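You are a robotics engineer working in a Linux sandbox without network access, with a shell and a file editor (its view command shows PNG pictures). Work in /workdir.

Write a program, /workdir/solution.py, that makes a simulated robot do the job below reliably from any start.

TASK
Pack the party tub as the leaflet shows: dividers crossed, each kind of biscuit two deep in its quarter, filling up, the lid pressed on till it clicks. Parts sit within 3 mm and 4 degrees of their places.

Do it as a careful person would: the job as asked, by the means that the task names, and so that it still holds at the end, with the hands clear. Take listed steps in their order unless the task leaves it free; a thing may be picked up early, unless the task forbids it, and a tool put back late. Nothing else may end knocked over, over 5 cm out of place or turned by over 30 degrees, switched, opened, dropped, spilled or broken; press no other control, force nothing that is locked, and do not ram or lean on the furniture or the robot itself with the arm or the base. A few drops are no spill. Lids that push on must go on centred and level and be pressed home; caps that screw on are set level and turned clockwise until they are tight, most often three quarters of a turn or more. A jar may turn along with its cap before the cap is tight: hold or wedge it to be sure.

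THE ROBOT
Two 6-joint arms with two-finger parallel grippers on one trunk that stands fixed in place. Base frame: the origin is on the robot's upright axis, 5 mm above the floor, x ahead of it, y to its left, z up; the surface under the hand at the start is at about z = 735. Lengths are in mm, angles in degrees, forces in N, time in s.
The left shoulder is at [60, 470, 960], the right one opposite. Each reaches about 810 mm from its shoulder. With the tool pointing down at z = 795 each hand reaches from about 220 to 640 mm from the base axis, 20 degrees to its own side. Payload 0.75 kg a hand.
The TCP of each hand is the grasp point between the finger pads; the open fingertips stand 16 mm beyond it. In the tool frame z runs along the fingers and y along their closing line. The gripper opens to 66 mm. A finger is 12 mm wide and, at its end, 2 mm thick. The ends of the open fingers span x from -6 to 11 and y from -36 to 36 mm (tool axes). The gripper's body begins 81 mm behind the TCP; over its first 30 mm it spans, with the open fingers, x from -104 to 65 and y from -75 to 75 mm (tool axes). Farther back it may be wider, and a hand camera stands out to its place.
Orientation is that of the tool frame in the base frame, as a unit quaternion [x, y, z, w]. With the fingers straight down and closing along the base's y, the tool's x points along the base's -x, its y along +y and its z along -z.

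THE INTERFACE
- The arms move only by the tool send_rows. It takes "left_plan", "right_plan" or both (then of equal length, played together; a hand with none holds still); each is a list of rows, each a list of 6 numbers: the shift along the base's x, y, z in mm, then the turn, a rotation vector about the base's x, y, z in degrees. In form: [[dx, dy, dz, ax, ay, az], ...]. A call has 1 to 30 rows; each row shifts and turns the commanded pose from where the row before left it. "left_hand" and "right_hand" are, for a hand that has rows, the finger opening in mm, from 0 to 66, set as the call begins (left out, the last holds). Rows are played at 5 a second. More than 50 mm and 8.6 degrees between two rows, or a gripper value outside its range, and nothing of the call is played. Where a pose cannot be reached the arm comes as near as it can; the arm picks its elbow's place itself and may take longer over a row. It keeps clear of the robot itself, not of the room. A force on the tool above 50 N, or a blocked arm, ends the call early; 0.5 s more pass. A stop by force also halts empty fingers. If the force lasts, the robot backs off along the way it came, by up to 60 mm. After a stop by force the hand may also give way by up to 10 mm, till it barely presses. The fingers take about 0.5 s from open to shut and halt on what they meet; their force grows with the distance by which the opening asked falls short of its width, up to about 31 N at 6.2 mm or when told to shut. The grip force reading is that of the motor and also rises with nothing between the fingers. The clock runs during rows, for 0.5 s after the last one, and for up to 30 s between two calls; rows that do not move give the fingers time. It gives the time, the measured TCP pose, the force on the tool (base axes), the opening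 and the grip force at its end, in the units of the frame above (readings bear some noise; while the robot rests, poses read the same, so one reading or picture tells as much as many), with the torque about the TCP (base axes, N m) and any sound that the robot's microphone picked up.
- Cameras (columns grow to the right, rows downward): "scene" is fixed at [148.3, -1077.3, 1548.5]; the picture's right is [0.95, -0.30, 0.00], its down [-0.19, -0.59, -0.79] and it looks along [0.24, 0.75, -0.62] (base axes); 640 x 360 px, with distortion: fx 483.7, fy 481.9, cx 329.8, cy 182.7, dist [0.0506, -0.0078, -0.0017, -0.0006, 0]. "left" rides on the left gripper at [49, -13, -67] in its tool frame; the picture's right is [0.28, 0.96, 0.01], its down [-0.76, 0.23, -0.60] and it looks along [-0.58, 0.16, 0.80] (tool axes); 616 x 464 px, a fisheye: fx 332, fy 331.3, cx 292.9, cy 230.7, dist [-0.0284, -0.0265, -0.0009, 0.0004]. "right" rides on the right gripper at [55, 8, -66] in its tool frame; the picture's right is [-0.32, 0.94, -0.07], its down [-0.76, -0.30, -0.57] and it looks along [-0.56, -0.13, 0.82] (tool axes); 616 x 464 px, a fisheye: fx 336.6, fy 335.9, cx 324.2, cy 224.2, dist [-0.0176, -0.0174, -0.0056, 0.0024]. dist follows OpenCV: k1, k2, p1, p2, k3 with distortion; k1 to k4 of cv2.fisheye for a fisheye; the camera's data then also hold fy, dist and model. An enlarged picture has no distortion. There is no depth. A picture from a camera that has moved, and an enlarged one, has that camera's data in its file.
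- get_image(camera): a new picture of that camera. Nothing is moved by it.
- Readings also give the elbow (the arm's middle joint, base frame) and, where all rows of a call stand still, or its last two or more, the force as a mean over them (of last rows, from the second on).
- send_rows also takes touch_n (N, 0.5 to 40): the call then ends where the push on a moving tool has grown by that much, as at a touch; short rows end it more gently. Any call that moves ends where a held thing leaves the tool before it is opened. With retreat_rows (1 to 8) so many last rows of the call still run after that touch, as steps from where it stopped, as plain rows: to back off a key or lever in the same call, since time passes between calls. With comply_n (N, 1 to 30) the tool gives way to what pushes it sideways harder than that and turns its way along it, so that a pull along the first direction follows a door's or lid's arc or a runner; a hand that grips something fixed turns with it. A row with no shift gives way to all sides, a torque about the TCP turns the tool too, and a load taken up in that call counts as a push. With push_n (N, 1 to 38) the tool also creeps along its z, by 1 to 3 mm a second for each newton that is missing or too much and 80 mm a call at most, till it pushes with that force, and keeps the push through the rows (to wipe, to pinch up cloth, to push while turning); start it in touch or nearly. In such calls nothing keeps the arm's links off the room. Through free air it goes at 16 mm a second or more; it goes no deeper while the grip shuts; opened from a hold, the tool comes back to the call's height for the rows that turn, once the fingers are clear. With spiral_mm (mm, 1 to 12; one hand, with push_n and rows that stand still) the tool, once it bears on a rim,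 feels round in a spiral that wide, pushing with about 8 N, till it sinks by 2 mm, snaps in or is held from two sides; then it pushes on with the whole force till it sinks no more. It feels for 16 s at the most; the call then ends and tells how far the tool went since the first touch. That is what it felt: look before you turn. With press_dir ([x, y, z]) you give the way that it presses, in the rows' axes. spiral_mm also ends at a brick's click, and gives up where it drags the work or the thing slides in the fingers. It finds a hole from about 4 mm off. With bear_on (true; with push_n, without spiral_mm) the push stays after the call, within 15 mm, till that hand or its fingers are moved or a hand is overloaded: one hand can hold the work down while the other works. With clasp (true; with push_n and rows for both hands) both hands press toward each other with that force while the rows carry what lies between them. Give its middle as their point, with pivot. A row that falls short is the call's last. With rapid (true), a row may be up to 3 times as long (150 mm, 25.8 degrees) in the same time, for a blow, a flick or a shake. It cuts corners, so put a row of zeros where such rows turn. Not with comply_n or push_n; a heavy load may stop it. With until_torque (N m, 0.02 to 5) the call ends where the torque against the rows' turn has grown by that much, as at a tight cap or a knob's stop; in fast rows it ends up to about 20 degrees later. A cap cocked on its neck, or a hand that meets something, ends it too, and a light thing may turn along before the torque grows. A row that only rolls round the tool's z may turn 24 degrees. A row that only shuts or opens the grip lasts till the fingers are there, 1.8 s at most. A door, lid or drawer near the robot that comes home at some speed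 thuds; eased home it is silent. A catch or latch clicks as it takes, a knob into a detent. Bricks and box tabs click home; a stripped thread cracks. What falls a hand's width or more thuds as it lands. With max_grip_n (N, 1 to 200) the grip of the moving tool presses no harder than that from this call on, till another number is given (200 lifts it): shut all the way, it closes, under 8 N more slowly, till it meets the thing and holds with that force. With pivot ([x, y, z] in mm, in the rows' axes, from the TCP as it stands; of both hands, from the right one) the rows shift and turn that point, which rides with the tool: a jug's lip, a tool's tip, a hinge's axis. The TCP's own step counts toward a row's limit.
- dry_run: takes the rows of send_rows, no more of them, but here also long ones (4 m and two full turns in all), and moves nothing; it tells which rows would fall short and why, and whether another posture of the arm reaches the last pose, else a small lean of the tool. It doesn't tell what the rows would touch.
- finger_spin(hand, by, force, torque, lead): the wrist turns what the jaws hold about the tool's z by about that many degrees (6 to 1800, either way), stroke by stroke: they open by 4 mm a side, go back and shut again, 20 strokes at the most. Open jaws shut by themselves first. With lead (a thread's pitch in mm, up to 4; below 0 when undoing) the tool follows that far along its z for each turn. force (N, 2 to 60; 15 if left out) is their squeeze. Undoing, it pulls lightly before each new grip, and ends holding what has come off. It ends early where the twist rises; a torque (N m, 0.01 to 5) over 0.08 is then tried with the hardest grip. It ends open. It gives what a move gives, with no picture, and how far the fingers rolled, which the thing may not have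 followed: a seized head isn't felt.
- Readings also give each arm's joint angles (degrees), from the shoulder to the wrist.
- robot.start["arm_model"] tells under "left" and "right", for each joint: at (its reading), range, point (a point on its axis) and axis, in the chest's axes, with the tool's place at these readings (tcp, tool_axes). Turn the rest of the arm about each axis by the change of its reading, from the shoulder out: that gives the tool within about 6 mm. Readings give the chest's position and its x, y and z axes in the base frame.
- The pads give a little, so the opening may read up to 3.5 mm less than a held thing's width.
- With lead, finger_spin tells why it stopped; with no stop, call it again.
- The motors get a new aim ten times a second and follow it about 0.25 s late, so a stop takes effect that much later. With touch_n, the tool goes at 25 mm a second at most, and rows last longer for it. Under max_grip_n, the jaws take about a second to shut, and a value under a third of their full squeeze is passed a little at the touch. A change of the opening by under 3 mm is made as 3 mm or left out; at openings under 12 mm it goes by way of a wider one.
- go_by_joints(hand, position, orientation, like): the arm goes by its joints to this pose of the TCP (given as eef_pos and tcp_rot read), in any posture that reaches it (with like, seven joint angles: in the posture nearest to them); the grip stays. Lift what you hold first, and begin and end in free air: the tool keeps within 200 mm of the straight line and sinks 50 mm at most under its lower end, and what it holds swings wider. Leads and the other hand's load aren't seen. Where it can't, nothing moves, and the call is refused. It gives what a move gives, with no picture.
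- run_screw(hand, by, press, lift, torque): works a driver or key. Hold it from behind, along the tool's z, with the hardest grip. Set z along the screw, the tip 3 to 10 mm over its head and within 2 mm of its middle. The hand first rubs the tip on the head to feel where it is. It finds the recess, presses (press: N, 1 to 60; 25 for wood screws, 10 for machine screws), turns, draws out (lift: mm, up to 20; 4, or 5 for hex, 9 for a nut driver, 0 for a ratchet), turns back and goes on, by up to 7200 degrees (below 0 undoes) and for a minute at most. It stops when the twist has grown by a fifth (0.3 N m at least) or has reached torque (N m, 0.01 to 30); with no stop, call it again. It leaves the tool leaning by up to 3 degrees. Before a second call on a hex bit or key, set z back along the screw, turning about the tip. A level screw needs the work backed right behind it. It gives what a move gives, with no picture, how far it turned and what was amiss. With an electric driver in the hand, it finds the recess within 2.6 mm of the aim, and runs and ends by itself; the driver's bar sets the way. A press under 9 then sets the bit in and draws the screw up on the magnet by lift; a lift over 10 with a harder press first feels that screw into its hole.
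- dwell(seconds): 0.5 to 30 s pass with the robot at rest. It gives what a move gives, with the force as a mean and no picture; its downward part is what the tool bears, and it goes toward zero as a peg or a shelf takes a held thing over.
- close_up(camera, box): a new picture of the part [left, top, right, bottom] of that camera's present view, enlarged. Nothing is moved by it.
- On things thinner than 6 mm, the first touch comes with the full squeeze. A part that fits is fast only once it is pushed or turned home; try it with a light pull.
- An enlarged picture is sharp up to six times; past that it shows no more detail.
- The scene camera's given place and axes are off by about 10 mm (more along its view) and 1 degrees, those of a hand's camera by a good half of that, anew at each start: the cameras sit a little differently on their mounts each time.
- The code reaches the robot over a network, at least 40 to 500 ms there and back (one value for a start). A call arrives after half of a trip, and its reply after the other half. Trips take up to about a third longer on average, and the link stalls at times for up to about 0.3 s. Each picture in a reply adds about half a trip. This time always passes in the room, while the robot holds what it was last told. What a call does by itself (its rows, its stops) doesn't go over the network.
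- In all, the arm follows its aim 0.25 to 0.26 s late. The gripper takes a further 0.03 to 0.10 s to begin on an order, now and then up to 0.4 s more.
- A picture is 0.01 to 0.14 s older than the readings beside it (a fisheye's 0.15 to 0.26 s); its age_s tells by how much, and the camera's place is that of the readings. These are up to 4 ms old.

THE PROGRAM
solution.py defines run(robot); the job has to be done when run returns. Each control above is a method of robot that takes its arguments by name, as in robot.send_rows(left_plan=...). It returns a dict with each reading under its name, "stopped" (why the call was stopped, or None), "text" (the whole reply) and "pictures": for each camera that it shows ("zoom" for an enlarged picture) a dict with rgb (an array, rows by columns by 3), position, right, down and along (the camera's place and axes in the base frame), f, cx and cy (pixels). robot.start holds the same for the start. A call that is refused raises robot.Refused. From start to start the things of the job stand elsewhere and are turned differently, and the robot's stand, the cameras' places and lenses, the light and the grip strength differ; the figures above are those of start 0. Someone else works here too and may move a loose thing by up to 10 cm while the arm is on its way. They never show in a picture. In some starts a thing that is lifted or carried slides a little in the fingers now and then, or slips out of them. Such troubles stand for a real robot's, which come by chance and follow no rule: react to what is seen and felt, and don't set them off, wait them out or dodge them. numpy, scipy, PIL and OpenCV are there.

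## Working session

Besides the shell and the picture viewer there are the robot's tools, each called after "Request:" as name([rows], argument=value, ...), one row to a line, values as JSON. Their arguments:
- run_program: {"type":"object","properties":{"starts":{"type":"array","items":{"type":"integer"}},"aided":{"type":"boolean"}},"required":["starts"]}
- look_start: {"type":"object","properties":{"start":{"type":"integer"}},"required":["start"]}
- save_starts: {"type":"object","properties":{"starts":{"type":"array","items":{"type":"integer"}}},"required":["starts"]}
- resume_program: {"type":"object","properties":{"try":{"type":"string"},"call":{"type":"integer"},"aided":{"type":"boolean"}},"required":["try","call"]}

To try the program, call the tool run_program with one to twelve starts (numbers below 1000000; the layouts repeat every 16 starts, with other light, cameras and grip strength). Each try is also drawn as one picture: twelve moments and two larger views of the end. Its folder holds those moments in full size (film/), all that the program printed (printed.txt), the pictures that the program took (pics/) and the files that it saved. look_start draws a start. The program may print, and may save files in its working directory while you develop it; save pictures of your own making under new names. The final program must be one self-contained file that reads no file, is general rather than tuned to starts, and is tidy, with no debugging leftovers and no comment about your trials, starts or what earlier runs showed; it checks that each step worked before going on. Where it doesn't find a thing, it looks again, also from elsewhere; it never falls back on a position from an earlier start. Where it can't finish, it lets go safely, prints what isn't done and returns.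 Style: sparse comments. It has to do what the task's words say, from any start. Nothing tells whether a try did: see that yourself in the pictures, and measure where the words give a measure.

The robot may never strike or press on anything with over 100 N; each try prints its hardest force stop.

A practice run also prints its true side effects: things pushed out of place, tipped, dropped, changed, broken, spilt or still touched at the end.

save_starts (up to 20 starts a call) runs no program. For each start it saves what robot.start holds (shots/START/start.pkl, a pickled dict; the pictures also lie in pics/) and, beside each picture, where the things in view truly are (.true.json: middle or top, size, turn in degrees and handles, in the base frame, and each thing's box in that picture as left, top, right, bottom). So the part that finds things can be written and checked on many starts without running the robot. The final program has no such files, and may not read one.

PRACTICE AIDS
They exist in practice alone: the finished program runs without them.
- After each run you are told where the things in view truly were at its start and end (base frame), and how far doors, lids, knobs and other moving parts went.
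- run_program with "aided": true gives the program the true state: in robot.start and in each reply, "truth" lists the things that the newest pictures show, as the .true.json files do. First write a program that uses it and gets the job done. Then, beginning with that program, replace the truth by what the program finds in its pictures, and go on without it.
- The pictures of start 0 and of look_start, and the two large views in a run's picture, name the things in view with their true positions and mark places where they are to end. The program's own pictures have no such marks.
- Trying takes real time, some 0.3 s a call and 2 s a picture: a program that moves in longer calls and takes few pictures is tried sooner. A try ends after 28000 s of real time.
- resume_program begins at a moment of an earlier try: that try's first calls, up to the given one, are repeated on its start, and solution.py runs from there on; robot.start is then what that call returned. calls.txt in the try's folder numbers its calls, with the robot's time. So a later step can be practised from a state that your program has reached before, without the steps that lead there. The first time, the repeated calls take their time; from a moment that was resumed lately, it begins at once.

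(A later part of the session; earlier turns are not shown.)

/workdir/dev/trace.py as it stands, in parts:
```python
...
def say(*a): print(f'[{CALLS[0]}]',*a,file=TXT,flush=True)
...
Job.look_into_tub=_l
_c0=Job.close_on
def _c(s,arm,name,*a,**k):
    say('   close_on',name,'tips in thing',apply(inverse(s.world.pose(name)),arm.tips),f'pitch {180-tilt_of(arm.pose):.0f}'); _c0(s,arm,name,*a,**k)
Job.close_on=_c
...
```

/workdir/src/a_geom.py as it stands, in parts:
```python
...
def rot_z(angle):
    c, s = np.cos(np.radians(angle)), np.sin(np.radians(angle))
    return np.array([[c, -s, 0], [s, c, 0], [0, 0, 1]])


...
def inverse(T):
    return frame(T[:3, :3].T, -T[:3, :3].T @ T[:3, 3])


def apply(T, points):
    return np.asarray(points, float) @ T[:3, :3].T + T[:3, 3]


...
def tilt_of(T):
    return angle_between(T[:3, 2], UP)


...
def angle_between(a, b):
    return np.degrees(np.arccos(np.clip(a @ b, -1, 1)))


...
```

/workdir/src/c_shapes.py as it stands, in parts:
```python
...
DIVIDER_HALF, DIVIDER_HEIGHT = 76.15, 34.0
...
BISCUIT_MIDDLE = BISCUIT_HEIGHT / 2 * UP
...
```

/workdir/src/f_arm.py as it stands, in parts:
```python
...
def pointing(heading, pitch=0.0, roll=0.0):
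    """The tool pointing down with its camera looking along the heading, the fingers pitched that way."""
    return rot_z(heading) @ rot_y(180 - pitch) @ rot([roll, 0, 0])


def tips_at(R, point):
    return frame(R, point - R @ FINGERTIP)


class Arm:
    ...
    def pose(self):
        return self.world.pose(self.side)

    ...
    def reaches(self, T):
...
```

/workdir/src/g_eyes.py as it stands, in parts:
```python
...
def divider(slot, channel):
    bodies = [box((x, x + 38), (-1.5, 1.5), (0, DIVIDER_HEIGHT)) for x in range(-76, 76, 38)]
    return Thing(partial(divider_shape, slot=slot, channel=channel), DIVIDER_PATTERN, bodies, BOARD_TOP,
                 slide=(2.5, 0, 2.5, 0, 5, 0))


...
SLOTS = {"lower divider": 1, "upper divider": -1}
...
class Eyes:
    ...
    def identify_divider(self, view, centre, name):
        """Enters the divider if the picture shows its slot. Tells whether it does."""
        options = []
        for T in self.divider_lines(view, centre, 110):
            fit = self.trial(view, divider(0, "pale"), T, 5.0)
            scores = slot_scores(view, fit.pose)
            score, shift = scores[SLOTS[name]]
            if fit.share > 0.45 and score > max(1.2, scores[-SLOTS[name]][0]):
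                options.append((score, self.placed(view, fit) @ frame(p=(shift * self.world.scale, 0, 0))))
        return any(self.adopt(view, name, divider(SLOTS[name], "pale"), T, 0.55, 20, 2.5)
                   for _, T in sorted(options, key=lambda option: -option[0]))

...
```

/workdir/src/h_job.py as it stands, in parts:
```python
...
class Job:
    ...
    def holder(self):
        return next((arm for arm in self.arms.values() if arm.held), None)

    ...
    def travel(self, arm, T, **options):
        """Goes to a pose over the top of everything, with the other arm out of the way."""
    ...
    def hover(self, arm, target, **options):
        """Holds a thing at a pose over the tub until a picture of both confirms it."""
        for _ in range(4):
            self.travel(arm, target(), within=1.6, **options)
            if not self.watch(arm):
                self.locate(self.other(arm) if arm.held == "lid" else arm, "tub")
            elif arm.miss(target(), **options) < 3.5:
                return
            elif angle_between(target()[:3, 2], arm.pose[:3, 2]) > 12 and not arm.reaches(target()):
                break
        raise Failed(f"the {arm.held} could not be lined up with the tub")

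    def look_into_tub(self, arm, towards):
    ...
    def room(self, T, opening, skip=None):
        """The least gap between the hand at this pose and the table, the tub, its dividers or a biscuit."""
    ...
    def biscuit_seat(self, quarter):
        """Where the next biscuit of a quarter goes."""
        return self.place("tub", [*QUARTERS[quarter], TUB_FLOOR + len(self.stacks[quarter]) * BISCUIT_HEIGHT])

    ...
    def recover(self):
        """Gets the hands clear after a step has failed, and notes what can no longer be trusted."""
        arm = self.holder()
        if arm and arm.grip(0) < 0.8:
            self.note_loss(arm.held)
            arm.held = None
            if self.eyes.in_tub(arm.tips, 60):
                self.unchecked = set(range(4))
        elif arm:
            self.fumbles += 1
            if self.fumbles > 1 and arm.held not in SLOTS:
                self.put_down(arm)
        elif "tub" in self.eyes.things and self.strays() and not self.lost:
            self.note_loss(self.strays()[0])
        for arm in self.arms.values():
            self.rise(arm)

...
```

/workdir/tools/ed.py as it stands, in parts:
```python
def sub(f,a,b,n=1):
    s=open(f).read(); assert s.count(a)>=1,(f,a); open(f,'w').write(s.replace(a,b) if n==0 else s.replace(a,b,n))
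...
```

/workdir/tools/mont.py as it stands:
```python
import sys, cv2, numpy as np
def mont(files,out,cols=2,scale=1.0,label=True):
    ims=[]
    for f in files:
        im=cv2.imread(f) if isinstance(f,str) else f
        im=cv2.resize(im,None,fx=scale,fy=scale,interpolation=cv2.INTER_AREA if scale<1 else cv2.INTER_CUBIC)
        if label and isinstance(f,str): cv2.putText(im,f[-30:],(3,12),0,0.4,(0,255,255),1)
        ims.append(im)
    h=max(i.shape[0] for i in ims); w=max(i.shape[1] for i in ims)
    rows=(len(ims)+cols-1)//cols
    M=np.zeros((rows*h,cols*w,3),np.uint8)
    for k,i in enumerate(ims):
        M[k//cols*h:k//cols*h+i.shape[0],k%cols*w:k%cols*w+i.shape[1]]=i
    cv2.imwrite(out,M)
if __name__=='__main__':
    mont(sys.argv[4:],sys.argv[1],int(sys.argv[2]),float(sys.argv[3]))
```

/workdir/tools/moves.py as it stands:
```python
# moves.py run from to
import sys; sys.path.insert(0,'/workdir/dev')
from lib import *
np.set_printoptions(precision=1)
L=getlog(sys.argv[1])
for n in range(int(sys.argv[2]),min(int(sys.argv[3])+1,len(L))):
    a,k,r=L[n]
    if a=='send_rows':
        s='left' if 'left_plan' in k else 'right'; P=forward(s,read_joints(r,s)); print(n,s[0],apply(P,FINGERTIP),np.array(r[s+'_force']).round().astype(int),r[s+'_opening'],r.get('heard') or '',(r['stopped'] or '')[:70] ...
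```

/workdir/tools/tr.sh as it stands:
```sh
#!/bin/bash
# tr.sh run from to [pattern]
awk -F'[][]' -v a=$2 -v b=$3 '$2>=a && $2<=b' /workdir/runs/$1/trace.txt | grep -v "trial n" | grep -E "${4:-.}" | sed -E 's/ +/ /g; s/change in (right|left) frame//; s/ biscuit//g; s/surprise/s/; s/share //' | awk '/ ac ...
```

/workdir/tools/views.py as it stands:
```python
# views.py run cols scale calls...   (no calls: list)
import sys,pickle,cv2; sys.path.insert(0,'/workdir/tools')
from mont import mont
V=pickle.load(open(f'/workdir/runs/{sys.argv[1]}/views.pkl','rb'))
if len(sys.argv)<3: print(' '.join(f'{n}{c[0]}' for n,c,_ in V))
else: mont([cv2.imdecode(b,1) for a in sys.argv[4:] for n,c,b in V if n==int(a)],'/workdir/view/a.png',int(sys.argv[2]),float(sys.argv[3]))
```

```bash
cd /workdir && cat tools/ed.py tools/build.sh && python3 - <<'E'
import sys; sys.path.insert(0,'tools')
from ed import *
f='src/h_job.py'
sub(f,'''        options = []
        for turn, along, pitch, flip in itertools.product((0, 180), (22, -22), range(0, 31, 5), (0, 180)):
            tips = rot_z(turn) @ [along, 0, DIVIDER_HEIGHT * world.scale - 13]
            options.append((pitch + 12 * (along < 0), tips_at(pointing(turn, pitch), tips), flip))
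''','''        # beyond the slot, so that the camera keeps it in view
        tips = [22, 0, DIVIDER_HEIGHT * world.scale - 13]
        options = [(abs(pitch), tips_at(pointing(turn, pitch), rot_z(turn) @ tips), flip)
                   for turn, pitch, flip in itertools.product((0, 180), range(-20, 31, 5), (0, 180))]
''')
sub(f,'''            if self.fumbles > 1 and arm.held not in SLOTS:''','''            if self.fumbles > 1:''')
sub(f,'''        for _ in range(4):
            self.travel(arm, target(), within=1.6, **options)
''','''        for _ in range(4):
            if angle_between(target()[:3, 2], arm.pose[:3, 2]) > 12 and not arm.reaches(target()):
                break
            self.travel(arm, target(), within=1.6, **options)
''')
sub(f,'''                return
            elif angle_between(target()[:3, 2], arm.pose[:3, 2]) > 12 and not arm.reaches(target()):
                break
''','''                return
''')
sub('src/g_eyes.py','slide=(2.5, 0, 2.5, 0, 5, 0)','slide=(0.7, 0, 2.5, 0, 5, 0)')
E
python3 dev/s1.py '02*' bisc 3.5 | head -40;  python3 dev/s1.py '0*' lid 3 | head; cat dev/r1.py dev/r2.py tools/score.py
```

```text
def sub(f,a,b,n=1):
    s=open(f).read(); assert s.count(a)>=1,(f,a); open(f,'w').write(s.replace(a,b) if n==0 else s.replace(a,b,n))
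def between(f,a,b,new):
    s=open(f).read(); i=s.index(a); j=s.index(b,i+1) if b else len(s); open(f,'w').write(s[:i]+new+s[j:])
#!/bin/bash
# build.sh [extra files...]  -> solution.py
cd /workdir; python3 - "$@" <<'P'
import sys,glob
open('solution.py','w').write('\n\n'.join(open(f).read() for f in sorted(glob.glob('src/*.py'))+sys.argv[1:]))
P
python3 -m py_compile solution.py && wc -l solution.py
021 34 125 butte true-unslid [-0.9  0.3  0.6] tilt true 17 unslid 1.4 est slide before [ 0.0  0.0 -0.0]
021 34 127 butte true-unslid [-1.5  0.1  1.0] tilt true 17 unslid 4.2 est slide before [ 1.1 -0.7 -9.1]
021 36 162 straw true-unslid [ 0.4  0.6 -0.2] tilt true 0 unslid 1.7 est slide before [-0.0  0.0 -0.0]
021 36 290 straw true-unslid [ 1.5 -0.6 -2.1] tilt true 0 unslid 1.6 est slide before [-0.0  0.0 -0.0]
021 36 308 straw true-unslid [ 1.8 -0.6 -3.1] tilt true 0 unslid 2.2 est slide before [-0.0  0.0 -0.0]
021 36 420 choco true-unslid [ 0.2  1.5 -0.7] tilt true 0 unslid 2.7 est slide before [-0.0  0.0 -0.0]
021 36 423 choco true-unslid [-0.1  0.3 -0.3] tilt true 0 unslid 2.4 est slide before [-0.0  0.0 -0.0]
021 37 160 straw true-unslid [ 1.7  0.6 -0.8] tilt true 0 unslid 2.7 est slide before [ 0.0  0.0 -0.0]
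021 37 301 straw true-unslid [ 1.6  1.0 -1.7] tilt true 0 unslid 1.7 est slide before [-0.0  0.0 -0.0]
021 42 227 straw true-unslid [ 0.5  0.1  0.9] tilt true 0 unslid 1.7 est slide before [-0.0  0.0 -0.0]
021 45 339 straw true-unslid [-0.3  0.0 -0.1] tilt true 0 unslid 1.8 est slide before [-0.0  0.0 -0.0]
021 34 392 lid true-unslid [-1.4  0.8  0.8] tilt true 33 unslid 0.2 est slide before [ 0.0  0.0  0.0]
021 34 395 lid true-unslid [-1.5  0.9  1.1] tilt true 33 unslid 0.2 est slide before [ 0.0  0.0  0.0]
021 34 398 lid true-unslid [-1.8  0.7  0.7] tilt true 33 unslid 0.2 est slide before [ 0.0  0.0  0.0]
021 34 401 lid true-unslid [-1.7  0.8  0.7] tilt true 33 unslid 0.2 est slide before [ 0.0  0.0  0.0]
import sys; sys.path.insert(0,'/workdir/dev')
from replay import *
for run in sys.argv[1:]:
    G=module(run); R=Robot(run); Job=G['Job']; ap=G['apply']; G['print']=lambda *a:None; rows=[]
    def est(s,n): return ap(s.world.pose(n,'tub'),[0,0,6*s.world.scale])
    def tubxy(): t=[t for t in R.truth if t['name']=='party tub'][0]; return np.r_[t['centre'][:2],t['yaw']]
    w0,l0,p0=Job.watch,Job.let_go,Job.look_into_tub; S={}
    def watch(s,arm):
        r=w0(s,arm)
        if 'bisc' in arm.held: e=est(s,arm.held); S['h']=e-true_in_tub(R.truth,arm.held[:4],e); S['n']=arm.held; S['tub']=tubxy()
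        return r
    def let(s,arm,wider):
        if arm.held!=S.get('n'): return l0(s,arm,wider)
        S.update(call=R.n,r=est(s,arm.held),p=180-G['tilt_of'](arm.pose),t=G['tilt_of'](s.world.pose(arm.held)),T=s.world.pose(arm.side,'tub'),s=arm.side[0],room=s.room(arm.pose,arm.opening+wider),k=s.world.scale,rad=G['norm']((arm.pose[:3,3]-G['SHOULDERS'][arm.side])[:2]),bear=arm.bearing(arm.pose[:3,3])-G['yaw_of'](s.world.pose('tub')))
        l0(s,arm,wider)
    def look(s,*a):
        r=p0(s,*a)
        if 'r' in S:
            e=est(s,S['n']); t=true_in_tub(R.truth,S['n'][:4],e); rows.append(dict(S,run=run,e=e,true=t,dtub=tubxy()-S['tub'])); S.clear()
        return r
    Job.watch,Job.let_go,Job.look_into_tub=watch,let,look
    try: G['run'](R)
    except Out as e: print(run,e)
    pickle.dump(rows,open(f'/workdir/data/place_{run}.pkl','wb'))
import sys,glob,pickle,numpy as np
np.set_printoptions(precision=1,suppress=True,linewidth=200,floatmode='fixed',sign=' ')
D=[d for f in sorted(glob.glob(f'/workdir/data/place_{sys.argv[1]}*.pkl')) for d in pickle.load(open(f,'rb'))]
for d in D:
    d['layer']=int(d['true'][2]>15); d['m']=(d['e']-d['r'])[:2]; d['err']=d['true'][:2]-np.sign(d['true'][:2])*39.4*d['k']; d['tool']=d['m']@d['T'][:2,:2]
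    b=np.radians(d['bear']); d['radial']=d['m']@[[np.cos(b),-np.sin(b)],[np.sin(b),np.cos(b)]]
    if np.linalg.norm(d['m'])>float(sys.argv[2]): print(d['run'][9:],d['call'],d['n'][:2],'L',d['layer'],d['s'],np.sign(d['true'][:2]),f"r{d['rad']:.0f} p{d['p']:.0f} t{d['t']:.0f} drop{d['r'][2]-d['e'][2]:.1f} room{d['room']:.1f}",'pre',d['h'][:2],'moved',d['m'],'tool',d['tool'],'rad',d['radial'],'dtub',d['dtub'])
for l in(0,1):
    S=[d for d in D if d['layer']==l]; print('layer',l,len(S),*[f"{k} {np.mean([d[k] for d in S],0)}±{np.std([d[k] for d in S],0)}" for k in('h','m','tool','radial','err')],'post',np.std([d['e']-d['true'] for d in S],0))
# score.py run... : end state from the newest truth in each aided log, and what was placed when
import sys,pickle,numpy as np
def rz(a): a=np.radians(a); return np.array([[np.cos(a),-np.sin(a)],[np.sin(a),np.cos(a)]])
def state(T):
    tub=[t for t in T if t['name']=='party tub']
    if not tub: return ''
    tub=tub[0]; k=tub['size'][0]/160; yaw=(tub['yaw']+45)%90-45; out=[]
    for t in T:
        p=(np.array(t['centre'][:2])-tub['centre'][:2])@rz(yaw); z=t['foot_top_z'][0]-tub['foot_top_z'][0]
        if abs(p).max()>90 or t is tub: continue
        if t['name'].endswith(' biscuit'): e=p-np.sign(p)*39.4*k; out.append(f"{t['name'][:2]}{'FB'[int(p[0]>0)]}{'RL'[int(p[1]>0)]} z{z:.0f} ({e[0]:.1f},{e[1]:.1f}){'!' if np.hypot(*e)>2.7 else ''}"+(f" tilt{t['tilt']}" if t['tilt']>1 else ''))
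        elif 'divider' in t['name'] or 'lid' in t['name']: out.append(f"{t['name'][4:7]} z{z:.0f} ({p[0]:.1f},{p[1]:.1f}) y{(t['yaw']-yaw+45)%90-45:.0f} t{t['tilt']}")
    return '; '.join(out)
if __name__=='__main__':
    for run in sys.argv[1:]:
        L=pickle.load(open(f'/workdir/runs/{run}/log.pkl','rb'))
        T=[r['truth'] for _,_,r in L if r.get('truth') and r.get('pictures') and any(t['name']=='party tub' for t in r['truth'])]
        print(run,state(T[-1]))
```

```bash
cd /workdir && python3 - <<'E'
import sys; sys.path.insert(0,'tools')
from ed import *
f='dev/trace.py'
sub(f,"_c0=Job.close_on","""PLACED=[]
_k0=Job.stack
def _k(s,name,quarter):
    arm=s.holder()
    if arm:
        w=s.world; e=apply(w.pose(name,'tub'),BISCUIT_MIDDLE*w.scale)-BISCUIT_MIDDLE*w.scale-apply(inverse(w.pose('tub')),s.biscuit_seat(quarter))
        say('   PLACE',name[:2],arm.side[0],'L',len(s.stacks[quarter]),e,f'tilt {tilt_of(w.pose(name)):.0f} pitch {180-tilt_of(arm.pose):.0f} room {s.room(arm.pose,arm.opening+4.5):.1f} toolx',w.pose(arm.side,'tub')[:2,0])
    _k0(s,name,quarter)
Job.stack=_k
_c0=Job.close_on""")
E
tools/build.sh dev/trace.py
```

```text
2217 solution.py
```

Request:
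run_program(starts=[48,49,51,52,53,54,56,61], aided=true)

```text
start 48: the program ran to its end; ended at 1069 s after 462 calls; force stops 0; side effects: none; picture: runs/023_start48/film.png
truly, at the start (base frame, mm): party tub middle [383.0, -60.0, 757.0], turned -98.0 degrees; tub divider middle [326.0, -404.0, 759.0], turned -174.0 degrees; tub divider middle [347.0, -438.0, 759.0], turned -175.0 degrees; pandan biscuit middle [371.0, 67.0, 744.0], turned 18.0 degrees; pandan biscuit middle [302.0, 269.0, 744.0], turned -10.0 degrees; chocolate biscuit middle [391.0, 127.0, 744.0], turned 37.0 degrees; chocolate biscuit middle [326.0, 204.0, 744.0], turned -118.0 degrees; strawberry biscuit middle [306.0, 137.0, 744.0], turned 66.0 degrees; strawberry biscuit middle [378.0, 229.0, 744.0], turned 40.0 degrees; butter biscuit middle [385.0, 293.0, 744.0], turned 77.0 degrees; butter biscuit middle [313.0, 83.0, 744.0], turned -99.0 degrees; tub lid middle [305.0, -270.0, 758.0], turned -165.0 degrees; biscuit tray middle [346.0, 184.0, 739.0], turned -87.0 degrees; middle bearing block middle [486.0, 348.0, 754.0], turned -96.0 degrees; lower bearing block middle [356.0, 378.0, 743.0], turned -107.0 degrees; upper bearing block middle [543.0, 326.0, 752.0], turned -40.0 degrees
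truly, at the end (base frame, mm): party tub middle [385.0, -62.0, 757.0], turned -98.0 degrees; tub divider middle [386.0, -62.0, 755.0], turned -98.0 degrees; tub divider middle [385.0, -62.0, 755.0], turned 172.0 degrees; pandan biscuit middle [426.0, -31.0, 744.0], turned -91.0 degrees; pandan biscuit middle [427.0, -30.0, 756.0], turned -180.0 degrees; chocolate biscuit middle [417.0, -103.0, 744.0], turned 19.0 degrees; chocolate biscuit middle [417.0, -103.0, 756.0], turned 73.0 degrees; strawberry biscuit middle [345.0, -90.0, 744.0], turned -81.0 degrees; strawberry biscuit middle [345.0, -93.0, 756.0], turned -176.0 degrees; butter biscuit middle [353.0, -20.0, 756.0], turned -58.0 degrees; butter biscuit middle [355.0, -22.0, 744.0], turned -144.0 degrees; tub lid middle [385.0, -62.0, 788.0], turned -98.0 degrees; lower bearing block middle [356.0, 378.0, 743.0], turned -107.0 degrees; lid board middle [319.0, -338.0, 744.0], turned -84.0 degrees; lower bearing block middle [441.0, 391.0, 743.0], turned -52.0 degrees; middle bearing block middle [484.0, 471.0, 754.0], turned -62.0 degrees
[173] pack the biscuits: the strawberry biscuit 6 has moved

start 49: the program ran to its end; ended at 534 s after 273 calls; force stops 0; side effects: none; picture: runs/023_start49/film.png
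truly, at the start (base frame, mm): party tub middle [401.0, -345.0, 760.0], turned -95.0 degrees; tub divider middle [297.0, -692.0, 761.0], turned 157.0 degrees; tub divider middle [296.0, -741.0, 761.0], turned 157.0 degrees; pandan biscuit middle [369.0, 54.0, 745.0], turned -62.0 degrees; pandan biscuit middle [418.0, -16.0, 745.0], turned 78.0 degrees; chocolate biscuit middle [352.0, -188.0, 745.0], turned -126.0 degrees; chocolate biscuit middle [436.0, -118.0, 745.0], turned 88.0 degrees; strawberry biscuit middle [368.0, -119.0, 745.0], turned 99.0 degrees; strawberry biscuit middle [437.0, 56.0, 745.0], turned 148.0 degrees; butter biscuit middle [348.0, -25.0, 745.0], turned -80.0 degrees; butter biscuit middle [437.0, -181.0, 745.0], turned 164.0 degrees; tub lid middle [319.0, -558.0, 760.0], turned 2.0 degrees; biscuit tray middle [394.0, -69.0, 740.0], turned -90.0 degrees; lower bearing block middle [542.0, 63.0, 745.0], turned -49.0 degrees; lower bearing block middle [561.0, 150.0, 745.0], turned -45.0 degrees
truly, at the end (base frame, mm): party tub middle [396.0, -344.0, 760.0], turned -93.0 degrees; tub divider middle [396.0, -344.0, 757.0], turned -93.0 degrees; tub divider middle [396.0, -344.0, 757.0], turned 177.0 degrees; pandan biscuit middle [369.0, 54.0, 745.0], turned -62.0 degrees; pandan biscuit middle [440.0, -307.0, 746.0], turned 50.0 degrees; chocolate biscuit middle [435.0, -386.0, 746.0], turned 177.0 degrees; chocolate biscuit middle [436.0, -118.0, 745.0], turned 88.0 degrees; strawberry biscuit middle [353.0, -382.0, 746.0], turned 41.0 degrees; strawberry biscuit middle [437.0, 56.0, 745.0], turned 148.0 degrees; butter biscuit middle [347.0, -283.0, 752.0], turned 36.0 degrees; butter biscuit middle [372.0, -309.0, 746.0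], turned 130.0 degrees; tub lid middle [319.0, -558.0, 760.0], turned 2.0 degrees; lid board middle [326.0, -624.0, 746.0], turned -113.0 degrees; handwheel roller middle [694.0, 496.0, 772.0], turned -107.0 degrees
[177] pack the biscuits: the right arm was stopped: stopped in row 11 (right hand): the held thing left the tool
[199] pack the biscuits: the fingers missed the butter biscuit 2
[271] pack the biscuits: a viewpoint is out of reach
[271] pack the biscuits: a viewpoint is out of reach
[271] pack the biscuits: a viewpoint is out of reach
[271] pack the biscuits: a viewpoint is out of reach
[271] pack the biscuits: a viewpoint is out of reach
[271] pack the biscuits: a viewpoint is out of reach
[271] pack the biscuits: a viewpoint is out of reach
[271] pack the biscuits: a viewpoint is out of reach
[271] pack the biscuits: a viewpoint is out of reach
[271] pack the biscuits: a viewpoint is out of reach
[273] Not done: pack the biscuits; press the lid on

start 51: the program ran to its end; ended at 1172 s after 528 calls; force stops 0; side effects: roller low0 tipped; roller low1 tipped; roller low0 was pushed out of place; roller low1 was pushed out of place; picture: runs/023_start51/film.png
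truly, at the start (base frame, mm): party tub middle [486.0, -114.0, 769.0], turned -84.0 degrees; tub divider middle [628.0, -431.0, 771.0], turned -163.0 degrees; tub divider middle [663.0, -468.0, 771.0], turned -136.0 degrees; chocolate biscuit middle [433.0, 33.0, 757.0], turned 94.0 degrees; chocolate biscuit middle [332.0, 154.0, 757.0], turned -49.0 degrees; pandan biscuit middle [431.0, 150.0, 757.0], turned 166.0 degrees; pandan biscuit middle [410.0, 84.0, 757.0], turned -93.0 degrees; strawberry biscuit middle [399.0, 249.0, 757.0], turned -66.0 degrees; strawberry biscuit middle [347.0, 101.0, 757.0], turned -86.0 degrees; butter biscuit middle [334.0, 217.0, 757.0], turned 6.0 degrees; butter biscuit middle [341.0, 6.0, 757.0], turned -169.0 degrees; tub lid middle [576.0, -302.0, 770.0], turned -21.0 degrees; biscuit tray middle [382.0, 133.0, 752.0], turned -84.0 degrees; lower bearing block middle [508.0, 288.0, 757.0], turned -56.0 degrees; lower bearing block middle [461.0, 365.0, 757.0], turned -35.0 degrees; lid board middle [583.0, -383.0, 757.0], turned -46.0 degrees
truly, at the end (base frame, mm): party tub middle [485.0, -113.0, 769.0], turned -84.0 degrees; tub divider middle [485.0, -113.0, 767.0], turned -84.0 degrees; tub divider middle [485.0, -114.0, 767.0], turned -174.0 degrees; chocolate biscuit middle [437.0, 40.0, 757.0], turned 96.0 degrees; chocolate biscuit middle [334.0, 159.0, 757.0], turned -47.0 degrees; pandan biscuit middle [433.0, 158.0, 757.0], turned 167.0 degrees; pandan biscuit middle [414.0, 91.0, 757.0], turned -92.0 degrees; strawberry biscuit middle [398.0, 255.0, 757.0], turned -64.0 degrees; strawberry biscuit middle [350.0, 106.0, 757.0], turned -85.0 degrees; butter biscuit middle [296.0, 62.0, 753.0], turned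 152.0 degrees; butter biscuit middle [445.0, -75.0, 757.0], turned 178.0 degrees; tub lid middle [576.0, -302.0, 770.0], turned -21.0 degrees; middle bearing block middle [528.0, 437.0, 769.0], turned -78.0 degrees; lid board middle [583.0, -383.0, 757.0], turned -46.0 degrees; upper bearing block middle [631.0, 452.0, 768.0], turned -60.0 degrees; upper bearing block middle [649.0, 368.0, 768.0], turned -73.0 degrees
[117] pack the biscuits: the butter biscuit 1 has shifted in the fingers
[144] pack the biscuits: the fingers missed the butter biscuit 1
[160] pack the biscuits: the fingers missed the butter biscuit 1
[354] pack the biscuits: the fingers missed the butter biscuit 1
[379] pack the biscuits: the butter biscuit 1 has moved
[402] pack the biscuits: the left arm did not get to its place
[444] pack the biscuits: the right arm did not get to its place
[470] pack the biscuits: the right arm did not get to its place
[492] pack the biscuits: the fingers missed the butter biscuit 4
[503] pack the biscuits: the fingers missed the butter biscuit 4
[516] pack the biscuits: the fingers missed the butter biscuit 4
[526] pack the biscuits: the fingers missed the butter biscuit 4
[528] Not done: pack the biscuits; press the lid on

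start 52: the program ran to its end; ended at 860 s after 442 calls; force stops 0; side effects: none; picture: runs/023_start52/film.png
truly, at the start (base frame, mm): party tub middle [422.0, -43.0, 761.0], turned -99.0 degrees; tub divider middle [411.0, -379.0, 763.0], turned -166.0 degrees; tub divider middle [423.0, -417.0, 763.0], turned -168.0 degrees; chocolate biscuit middle [423.0, 273.0, 749.0], turned -60.0 degrees; chocolate biscuit middle [352.0, 113.0, 749.0], turned -87.0 degrees; pandan biscuit middle [360.0, 262.0, 749.0], turned -174.0 degrees; pandan biscuit middle [435.0, 133.0, 749.0], turned -25.0 degrees; strawberry biscuit middle [354.0, 178.0, 749.0], turned 18.0 degrees; strawberry biscuit middle [459.0, 323.0, 749.0], turned 61.0 degrees; butter biscuit middle [426.0, 186.0, 749.0], turned 48.0 degrees; butter biscuit middle [365.0, 317.0, 749.0], turned -104.0 degrees; tub lid middle [388.0, -271.0, 762.0], turned 23.0 degrees; lower bearing block middle [475.0, 448.0, 748.0], turned -47.0 degrees; lower bearing block middle [543.0, 363.0, 748.0], turned -88.0 degrees; middle bearing block middle [569.0, 430.0, 760.0], turned -115.0 degrees; middle bearing block middle [597.0, 328.0, 760.0], turned -55.0 degrees
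truly, at the end (base frame, mm): party tub middle [423.0, -41.0, 761.0], turned -100.0 degrees; tub divider middle [423.0, -41.0, 759.0], turned 80.0 degrees; tub divider middle [423.0, -41.0, 759.0], turned 170.0 degrees; chocolate biscuit middle [467.0, -8.0, 760.0], turned -4.0 degrees; chocolate biscuit middle [468.0, -8.0, 748.0], turned -58.0 degrees; pandan biscuit middle [454.0, -84.0, 760.0], turned 75.0 degrees; pandan biscuit middle [453.0, -83.0, 748.0], turned -134.0 degrees; strawberry biscuit middle [381.0, -67.0, 748.0], turned -44.0 degrees; strawberry biscuit middle [379.0, -70.0, 760.0], turned 122.0 degrees; butter biscuit middle [392.0, 3.0, 748.0], turned -13.0 degrees; butter biscuit middle [393.0, 2.0, 760.0], turned -165.0 degrees; tub lid middle [423.0, -41.0, 793.0], turned 80.0 degrees; lower bearing block middle [475.0, 448.0, 748.0], turned -47.0 degrees; lid board middle [394.0, -314.0, 748.0], turned -76.0 degrees; middle bearing block middle [569.0, 430.0, 760.0], turned -115.0 degrees; lower bearing block middle [543.0, 363.0, 748.0], turned -88.0 degrees

start 53: the program ran to its end; ended at 828 s after 403 calls; force stops 0; side effects: none; picture: runs/023_start53/film.png
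truly, at the start (base frame, mm): party tub middle [420.0, -34.0, 763.0], turned -67.0 degrees; tub divider middle [434.0, -371.0, 764.0], turned -173.0 degrees; tub divider middle [434.0, -406.0, 764.0], turned -167.0 degrees; pandan biscuit middle [316.0, 181.0, 750.0], turned -135.0 degrees; pandan biscuit middle [292.0, 311.0, 750.0], turned 0.0 degrees; chocolate biscuit middle [249.0, 150.0, 750.0], turned -97.0 degrees; chocolate biscuit middle [319.0, 115.0, 750.0], turned -175.0 degrees; strawberry biscuit middle [233.0, 303.0, 750.0], turned -80.0 degrees; strawberry biscuit middle [309.0, 250.0, 750.0], turned -175.0 degrees; butter biscuit middle [263.0, 99.0, 750.0], turned 115.0 degrees; butter biscuit middle [247.0, 220.0, 750.0], turned 111.0 degrees; tub lid middle [439.0, -258.0, 763.0], turned -80.0 degrees; biscuit tray middle [281.0, 198.0, 746.0], turned -82.0 degrees; middle bearing block middle [471.0, 316.0, 762.0], turned -137.0 degrees; lower bearing block middle [395.0, 375.0, 750.0], turned -31.0 degrees; upper bearing block middle [514.0, 382.0, 761.0], turned -131.0 degrees
truly, at the end (base frame, mm): party tub middle [425.0, -44.0, 763.0], turned -67.0 degrees; tub divider middle [425.0, -44.0, 761.0], turned -67.0 degrees; tub divider middle [425.0, -44.0, 761.0], turned 23.0 degrees; pandan biscuit middle [444.0, 3.0, 762.0], turned -150.0 degrees; pandan biscuit middle [445.0, 3.0, 750.0], turned -30.0 degrees; chocolate biscuit middle [473.0, -64.0, 762.0], turned -64.0 degrees; chocolate biscuit middle [474.0, -63.0, 750.0], turned 126.0 degrees; strawberry biscuit middle [405.0, -93.0, 762.0], turned -2.0 degrees; strawberry biscuit middle [405.0, -91.0, 750.0], turned 112.0 degrees; butter biscuit middle [376.0, -24.0, 750.0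], turned 84.0 degrees; butter biscuit middle [376.0, -23.0, 762.0], turned -159.0 degrees; tub lid middle [425.0, -44.0, 794.0], turned -67.0 degrees; lower bearing block middle [404.0, 459.0, 750.0], turned -81.0 degrees; lower bearing block middle [395.0, 375.0, 750.0], turned -31.0 degrees; middle bearing block middle [477.0, 454.0, 762.0], turned -78.0 degrees; upper bearing block middle [514.0, 382.0, 761.0], turned -131.0 degrees
[53] cross the dividers: the lower divider stuck on its way down
[279] pack the biscuits: the chocolate biscuit 8 has moved
[370] press the lid on: the lid lies askew on the tub

start 54: the program ran to its end; ended at 606 s after 320 calls; force stops 0; side effects: none; picture: runs/023_start54/film.png
truly, at the start (base frame, mm): party tub middle [327.0, -246.0, 772.0], turned -103.0 degrees; tub divider middle [329.0, -576.0, 773.0], turned 175.0 degrees; tub divider middle [314.0, -642.0, 773.0], turned 176.0 degrees; chocolate biscuit middle [385.0, -40.0, 759.0], turned 8.0 degrees; chocolate biscuit middle [453.0, 95.0, 759.0], turned 71.0 degrees; pandan biscuit middle [350.0, 49.0, 759.0], turned 5.0 degrees; pandan biscuit middle [337.0, -5.0, 759.0], turned 95.0 degrees; strawberry biscuit middle [439.0, 16.0, 759.0], turned -44.0 degrees; strawberry biscuit middle [360.0, -95.0, 759.0], turned -62.0 degrees; butter biscuit middle [309.0, -81.0, 759.0], turned 61.0 degrees; butter biscuit middle [385.0, 108.0, 759.0], turned 94.0 degrees; tub lid middle [354.0, -449.0, 772.0], turned -92.0 degrees; biscuit tray middle [378.0, 11.0, 754.0], turned -108.0 degrees; lower bearing block middle [553.0, 123.0, 758.0], turned -103.0 degrees; lower bearing block middle [535.0, 175.0, 758.0], turned -96.0 degrees;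 middle bearing block middle [615.0, 88.0, 768.0], turned -107.0 degrees
truly, at the end (base frame, mm): party tub middle [328.0, -249.0, 772.0], turned -103.0 degrees; tub divider middle [328.0, -248.0, 769.0], turned -103.0 degrees; tub divider middle [328.0, -249.0, 769.0], turned 167.0 degrees; chocolate biscuit middle [373.0, -219.0, 759.0], turned 41.0 degrees; chocolate biscuit middle [373.0, -220.0, 770.0], turned 69.0 degrees; pandan biscuit middle [356.0, -294.0, 770.0], turned 81.0 degrees; pandan biscuit middle [354.0, -294.0, 759.0], turned 35.0 degrees; strawberry biscuit middle [282.0, -277.0, 770.0], turned -47.0 degrees; strawberry biscuit middle [282.0, -277.0, 759.0], turned -33.0 degrees; butter biscuit middle [301.0, -204.0, 759.0], turned 106.0 degrees; butter biscuit middle [300.0, -203.0, 770.0], turned 91.0 degrees; tub lid middle [328.0, -249.0, 803.0], turned -13.0 degrees; lid board middle [335.0, -510.0, 759.0], turned -95.0 degrees; handwheel roller middle [633.0, 602.0, 783.0], turned -78.0 degrees; party tub leaflet middle [671.0, -335.0, 882.0], turned -98.0 degrees; lower bearing block middle [535.0, 175.0, 758.0], turned -96.0 degrees

start 56: the program ran to its end; ended at 666 s after 359 calls; force stops 0; side effects: none; picture: runs/023_start56/film.png
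truly, at the start (base frame, mm): party tub middle [472.0, -197.0, 766.0], turned -73.0 degrees; tub divider middle [499.0, -559.0, 767.0], turned 158.0 degrees; tub divider middle [494.0, -627.0, 767.0], turned -178.0 degrees; pandan biscuit middle [355.0, -45.0, 752.0], turned -145.0 degrees; pandan biscuit middle [404.0, 99.0, 752.0], turned -150.0 degrees; chocolate biscuit middle [329.0, 151.0, 752.0], turned -147.0 degrees; chocolate biscuit middle [415.0, 190.0, 752.0], turned 60.0 degrees; strawberry biscuit middle [339.0, 88.0, 752.0], turned 22.0 degrees; strawberry biscuit middle [335.0, 17.0, 752.0], turned 159.0 degrees; butter biscuit middle [425.0, 45.0, 752.0], turned -148.0 degrees; butter biscuit middle [421.0, -45.0, 752.0], turned 81.0 degrees; tub lid middle [477.0, -420.0, 766.0], turned 97.0 degrees; biscuit tray middle [387.0, 68.0, 746.0], turned -86.0 degrees; lower bearing block middle [515.0, 206.0, 750.0], turned -60.0 degrees; lower bearing block middle [496.0, 262.0, 750.0], turned -95.0 degrees; middle bearing block middle [580.0, 178.0, 762.0], turned -49.0 degrees
truly, at the end (base frame, mm): party tub middle [472.0, -197.0, 766.0], turned -72.0 degrees; tub divider middle [472.0, -196.0, 763.0], turned -73.0 degrees; tub divider middle [473.0, -197.0, 763.0], turned -163.0 degrees; pandan biscuit middle [499.0, -145.0, 752.0], turned -175.0 degrees; pandan biscuit middle [499.0, -144.0, 764.0], turned 149.0 degrees; chocolate biscuit middle [524.0, -224.0, 752.0], turned 138.0 degrees; chocolate biscuit middle [523.0, -224.0, 764.0], turned 13.0 degrees; strawberry biscuit middle [444.0, -248.0, 764.0], turned -55.0 degrees; strawberry biscuit middle [443.0, -248.0, 752.0], turned 159.0 degrees; butter biscuit middle [420.0,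 -170.0, 764.0], turned 177.0 degrees; butter biscuit middle [421.0, -170.0, 752.0], turned 51.0 degrees; tub lid middle [472.0, -197.0, 800.0], turned 107.0 degrees; lid board middle [487.0, -480.0, 752.0], turned -85.0 degrees; handwheel roller middle [479.0, 667.0, 777.0], turned -70.0 degrees; lower bearing block middle [496.0, 262.0, 750.0], turned -95.0 degrees; roller rest middle [515.0, 697.0, 761.0], turned -70.0 degrees
[207] pack the biscuits: the butter biscuit 2 has moved

start 61: the program ran to its end; ended at 5249 s after 3248 calls; force stops 0; side effects: none; picture: runs/023_start61/film.png
truly, at the start (base frame, mm): party tub middle [443.0, -149.0, 758.0], turned -88.0 degrees; tub divider middle [541.0, -462.0, 760.0], turned 157.0 degrees; tub divider middle [513.0, -490.0, 760.0], turned 156.0 degrees; pandan biscuit middle [468.0, 17.0, 746.0], turned -148.0 degrees; pandan biscuit middle [543.0, 207.0, 746.0], turned -123.0 degrees; chocolate biscuit middle [555.0, 148.0, 746.0], turned -120.0 degrees; chocolate biscuit middle [550.0, 80.0, 746.0], turned 59.0 degrees; strawberry biscuit middle [523.0, 21.0, 746.0], turned 37.0 degrees; strawberry biscuit middle [464.0, 213.0, 746.0], turned -19.0 degrees; butter biscuit middle [473.0, 140.0, 746.0], turned 39.0 degrees; butter biscuit middle [455.0, 89.0, 746.0], turned 64.0 degrees; tub lid middle [531.0, -323.0, 759.0], turned 4.0 degrees; lid board middle [567.0, -402.0, 746.0], turned -113.0 degrees; biscuit tray middle [509.0, 111.0, 741.0], turned -96.0 degrees
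truly, at the end (base frame, mm): party tub middle [445.0, -149.0, 758.0], turned -88.0 degrees; tub divider middle [445.0, -148.0, 756.0], turned -88.0 degrees; tub divider middle [445.0, -149.0, 756.0], turned -178.0 degrees; pandan biscuit middle [516.0, 13.0, 746.0], turned 169.0 degrees; pandan biscuit middle [461.0, 23.0, 746.0], turned -44.0 degrees; chocolate biscuit middle [557.0, 142.0, 746.0], turned -119.0 degrees; chocolate biscuit middle [482.0, -183.0, 746.0], turned -11.0 degrees; strawberry biscuit middle [409.0, -185.0, 746.0], turned -21.0 degrees; strawberry biscuit middle [465.0, 206.0, 746.0], turned -18.0 degrees; butter biscuit middle [474.0, 133.0, 746.0], turned 40.0 degrees; butter biscuit middle [406.0, -115.0, 746.0], turned 6.0 degrees; tub lid middle [531.0, -324.0, 759.0], turned 4.0 degrees; lid board middle [566.0, -403.0, 746.0], turned -113.0 degrees; lower bearing block middle [574.0, 398.0, 745.0], turned -80.0 degrees; lower bearing block middle [585.0, 321.0, 745.0], turned -87.0 degrees; middle bearing block middle [660.0, 393.0, 757.0], turned -118.0 degrees
[543] pack the biscuits: the left arm was stopped: stopped in row 7 (left hand): the held thing left the tool
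[583] pack the biscuits: the left arm was stopped: stopped in row 10 (left hand): the held thing left the tool
[1191] pack the biscuits: the biscuits do not stay in their places
[1324] pack the biscuits: the fingers missed the pandan biscuit 4
[1335] pack the biscuits: the left arm was stopped: stopped in row 4 (left hand): the held thing left the tool
[1934] pack the biscuits: the biscuits do not stay in their places
[1957] pack the biscuits: the pandan biscuit 4 has moved
[1987] pack the biscuits: the fingers missed the pandan biscuit 6
[2287] pack the biscuits: the left arm was stopped: stopped in row 4 (left hand): the held thing left the tool
[2417] pack the biscuits: the left arm was stopped: stopped in row 4 (left hand): the held thing left the tool
[3015] pack the biscuits: the fingers missed the pandan biscuit 6
[3246] pack the biscuits: the fingers missed the pandan biscuit 6
[3248] Not done: pack the biscuits; press the lid on
```

```bash
cd /workdir && tools/tr.sh 023_start61 80 330 "==|PLACE|close_on|STRAY|!!" | grep -v "hover\|look_into\|== close_on\|check_q\|== take_b" | tr '\n' ';' | sed 's/== //g; s/tips in thing//g' | cut -c1-3500
```

```text
;[89] pack_biscuits;[89] fetch_biscuit 0;[100] close_on butter 3  [-0.6 1.1 5.0] pitch 3;[102] deliver_biscuit left;[102] set_down left;[111] fetch_biscuit 0;[122] close_on butter 3  [0.0 0.6 6.3] pitch 0;[124] deliver_biscuit right;[131] PLACE bu r L 0 [-0.6 -0.1 2.4] tilt 3 pitch 3 room 0.6 toolx [-1.0 -0.0];[135] fetch_biscuit 1;[143] close_on strawberry 9  [-0.1 1.1 6.1] pitch 21;[145] deliver_biscuit left;[145] set_down left;[152] fetch_biscuit 1;[160] close_on strawberry 9  [ 0.2 -0.5 6.8] pitch 0;[162] deliver_biscuit right;[169] PLACE st r L 0 [-0.3 0.2 1.8] tilt 1 pitch 1 room 1.3 toolx [-1.0 -0.0];[173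] fetch_biscuit 2;[181] close_on chocolate 8  [ 0.2 -0.7 5.5] pitch 15;[183] deliver_biscuit left;[183] set_down left;[190] fetch_biscuit 2;[201] close_on chocolate 8  [ 1.0 -0.3 6.0] pitch 0;[203] deliver_biscuit right;[210] PLACE ch r L 0 [-0.4 0.5 2.6] tilt 2 pitch 2 room 1.1 toolx [-1.0 -0.0];[214] fetch_biscuit 3;[225] close_on pandan 4  [-0.7 0.8 4.4] pitch 9;[227] deliver_biscuit left;[227] set_down left;[234] fetch_biscuit 3;[240] close_on pandan 4  [ 0.7 -0.7 4.8] pitch 6;[242] deliver_biscuit left;[242] set_down left;[249] fetch_biscuit 3;[258] close_on pandan 4  [ 0.5 -0.6 6.6] pitch 6;[260] deliver_biscuit left;[260] set_down left;[267] fetch_biscuit 3;[273] close_on pandan 4  [-0.1 0.4 5.9] pitch 6;[275] deliver_biscuit left;[275] set_down left;[284] fetch_biscuit 3;[290] close_on pandan 4  [ 0.5 -0.9 5.3] pitch 6;[292] deliver_biscuit left;[292] set_down left;[305] fetch_biscuit 3;[311] close_on pandan 4  [ 1.0 -0.4 6.1] pitch 6;[313] deliver_biscuit left;[313] set_down left;[321] fetch_biscuit 3;[327] close_on pandan 4  [-0.6 -0.1 6.8] pitch 6;[329] deliver_biscuit left;[329] set_down left;
```

```bash
cd /workdir && tools/tr.sh 023_start51 84 150 | cut -c1-170
```

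```text
[87] go right calls 4 err [ 0.2 -0.0 -0.1 -0.0 0.1 0.1] F [7.6, 7.08, -4.36]
[88] fit right upper divider n34/38 0.89 s 0.9 =>  [ 0.0 -0.0 0.0 0.1 -0.0 0.0] k 0.926
[88] held upper divider True slide [ 0.0 0.0 0.0 0.0 -0.1 0.0]
[88] fit right tub n83/92 0.90 s 0.7 =>  [ 0.5 -0.8 0.1 0.1 0.1 -0.1] k 0.925
[90] go right calls 2 err [ 0.2 1.1 2.6 0.2 -0.2 0.1] F [16.4, 15.5, -2.83]
[94] go right calls 4 err [-0.3 0.4 -1.9 -0.2 -0.0 0.0] F [3.52, 3.51, 4.2]
[95] go right calls 1 err [-0.7 -1.0 -0.0 0.3 -0.3 -0.0] F [14.49, 14.81, -4.0]
[96] fit right upper divider n35/38 0.92 s 0.7 =>  [-0.1 -0.0 0.1 0.0 -0.1 0.0] k 0.925
[96] held upper divider True slide [ 0.0 0.0 0.0 0.0 -0.2 0.0]
[96] fit right tub n69/81 0.85 s 0.7 =>  [-0.6 -0.2 -0.2 0.1 0.0 -0.0] k 0.925
[98] go right calls 2 err [ 0.9 0.1 0.9 0.1 -0.1 -0.1] F [-14.01, -13.81, 1.45]
[102] grip (11.8,) {} -> 11.5 0.0
[103] == look_into_tub right
[106] fit right tub n54/54 1.00 s 0.8 =>  [ 1.2 -1.3 0.1 -0.0 0.1 0.1] k 0.925
[106] fit right lower divider n50/60 0.83 s 1.2 =>  [-0.0 -0.2 0.2 -0.3 -0.0 -0.1] k 0.925
[106] fit right upper divider n26/26 1.00 s 1.1 =>  [-0.5 -0.5 -0.1 0.4 -0.1 -0.0] k 0.925
[106] TUB est | true 
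[106] == pack_biscuits
[106] == fetch_biscuit 0
[108] fit right butter 1 n42/42 1.00 s 1.0 =>  [-1.1 -0.3 -0.9 0.0 -0.0 0.4] k 0.925
[108] fit right pandan 2 n42/42 1.00 s 0.8 =>  [ 0.1 0.4 -0.6 0.1 -0.2 0.4] k 0.924
[108] fit right pandan 3 n40/42 0.95 s 0.7 =>  [ 0.0 -0.1 0.3 0.0 -0.0 -1.3] k 0.924
[108] fit right chocolate 8 n42/42 1.00 s 0.2 =>  [-0.0 0.0 -0.1 0.1 -0.0 -0.2] k 0.924
[108] notice_biscuits -> ['butter 1', 'pandan 2', 'pandan 3', 'chocolate 8']
[108] == take_biscuit right butter 1
[110] go right calls 2 err [ 0.6 0.8 0.4 0.0 -0.1 -0.0] F [12.9, 23.17, -4.3]
[111] fit right butter 1 n40/42 0.95 s 1.2 =>  [ 0.1 -0.2 -1.3 -0.0 -0.0 -1.0] k 0.924
[112] go right calls 1 err [ 0.0 -0.1 1.0 0.1 -0.0 0.1] F [3.29, 6.21, 4.82]
[113] go right calls 1 err [-0.6 -0.9 -0.6 -0.3 0.2 0.1] F [-9.62, -15.73, 3.91]
[113] close_on butter 1 tips in thing [-0.7 -0.9 5.0] pitch 0
[113] == close_on right butter 1 5
[114] grip (0, 5) {} -> 40.7 3.9
[115] == deliver_biscuit right
[115] == hover right
[116] go right calls 1 err [ 0.4 -0.3 0.1 -0.1 -0.1 -0.0] F [3.81, 4.69, 5.03]
[117] fit right butter 1 n1/20 0.05 s 0.2
[117] fit right butter 1 n6/29 0.21 s 2.3
[117] held butter 1 False slide [0.0 0.0 0.0 0.0 0.0 0.0]
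[117] !! pack thes: the butter 1 has shifted in the fingers
[117] == recover
[118] grip (0,) {} -> 0.7 0.0
[118] == note_loss butter 1
[119] == pack_biscuits
[119] == find_stray
[121] fit right tub n45/53 0.85 s 1.0 =>  [ 0.2 -1.1 0.2 0.3 -0.1 0.1] k 0.924
[121] == inspect_stray butter 1
[123] fit right tub n75/91 0.82 s 2.0 =>  [-0.9 -2.3 1.7 -0.3 0.4 0.1] k 0.923
[125] fit right tub n0/0 0.00 s 0.0
[128] fit right tub n49/70 0.70 s 1.4 =>  [ 0.8 -0.4 1.2 0.2 0.3 0.3] k 0.924
[128] STRAY butt True [-132.0 121.0 8.8] tilt 86 | true [-128.8 133.2 10.0] 0
[128] == check_quarter 0
[128] == check_quarter 1
[128] == check_quarter 2
[128] == check_quarter 3
[128] == fetch_biscuit 0
[128] == take_biscuit right butter 1
[130] go right calls 2 err [ 0.5 0.2 0.2 0.1 0.2 -0.1] F [-9.32, -12.78, 1.81]
[131] fit right butter 1 n19/42 0.45 s 1.8
[133] go right calls 2 err [ 0.9 0.7 0.1 -0.1 0.1 -0.1] F [6.78, 9.57, -7.03]
[142] go right calls 9 err [ 1.8 1.2 3.3 0.4 -0.3 0.0] F [-0.88, -1.77, 13.98]
[142] close_on butter 1 tips in thing [0.1 2.0 2.9] pitch 22
[142] == close_on right butter 1 5
[143] grip (0, 5) {} -> 47.5 5.6
[144] grip (51.5,) {} -> 51.5 0.1
[144] !! pack thes: the fingers missed the butter 1
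[144] == recover
[145] == pack_biscuits
[145] == fetch_biscuit 0
[145] == take_biscuit right butter 1
[149] go right calls 4 err [-0.6 -1.3 -2.5 0.3 -0.4 0.1] F [-7.95, -13.62, 1.05]
[150] fit right butter 1 n13/42 0.31 s 1.0
```

```bash
cd /workdir && python3 tools/moves.py 023_start51 112 119; grep -h "grip (0, 5)" runs/023_start*/trace.txt | awk '{print $NF}' | sort -n | uniq -c | tr '\n' ';'; python3 tools/views.py 023_start51 3 0.68 111 117 121 123 125 128
```

```text
112 r [ 341.8    6.7  770.2] [ 3  6  5] 49.0  
113 r [ 341.1    5.8  757.5] [ -9 -17   3] 49.0  
114 r [ 342.2    8.1  757.4] [-4 -7  2] 40.7  
115 r [ 342.9    9.2  847.9] [-4 -7 -7] 0.7  
116 r [446.3 -80.3 813.7] [ 4  5  5] 0.7  
118 r [446.3 -80.3 813.7] [ 4  5  6] 0.7  
119 r [446.7 -80.3 840.5] [-2 -3 -8] 0.7  
      1 0.1;      1 0.3;      1 0.7;      1 1.1;      2 2.6;      2 2.7;      2 2.8;      3 2.9;      5 3.0;      8 3.1;      8 3.2;      4 3.3;      7 3.4;      8 3.5;      6 3.6;      3 3.7;      8 3.8;     11 3.9;      7 4.0;      8 4.1;     13 4.2;      4 4.3;     10 4.4;     10 4.5;     11 4.6;     16 4.7;     13 4.8;     16 4.9;      7 5.0;      9 5.1;      7 5.2;      9 5.3;      5 5.4;      2 5.5;      6 5.6;      4 5.7;      3 5.8;      2 5.9;      2 6.0;      3 6.1;      3 6.2;      1 6.3;      1 6.4;      1 6.6;      1 6.7;      3 6.8;      1 7.0;      1 7.2;      1 10.7;      1 14.1;      1 15.0;      1 19.4;
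```

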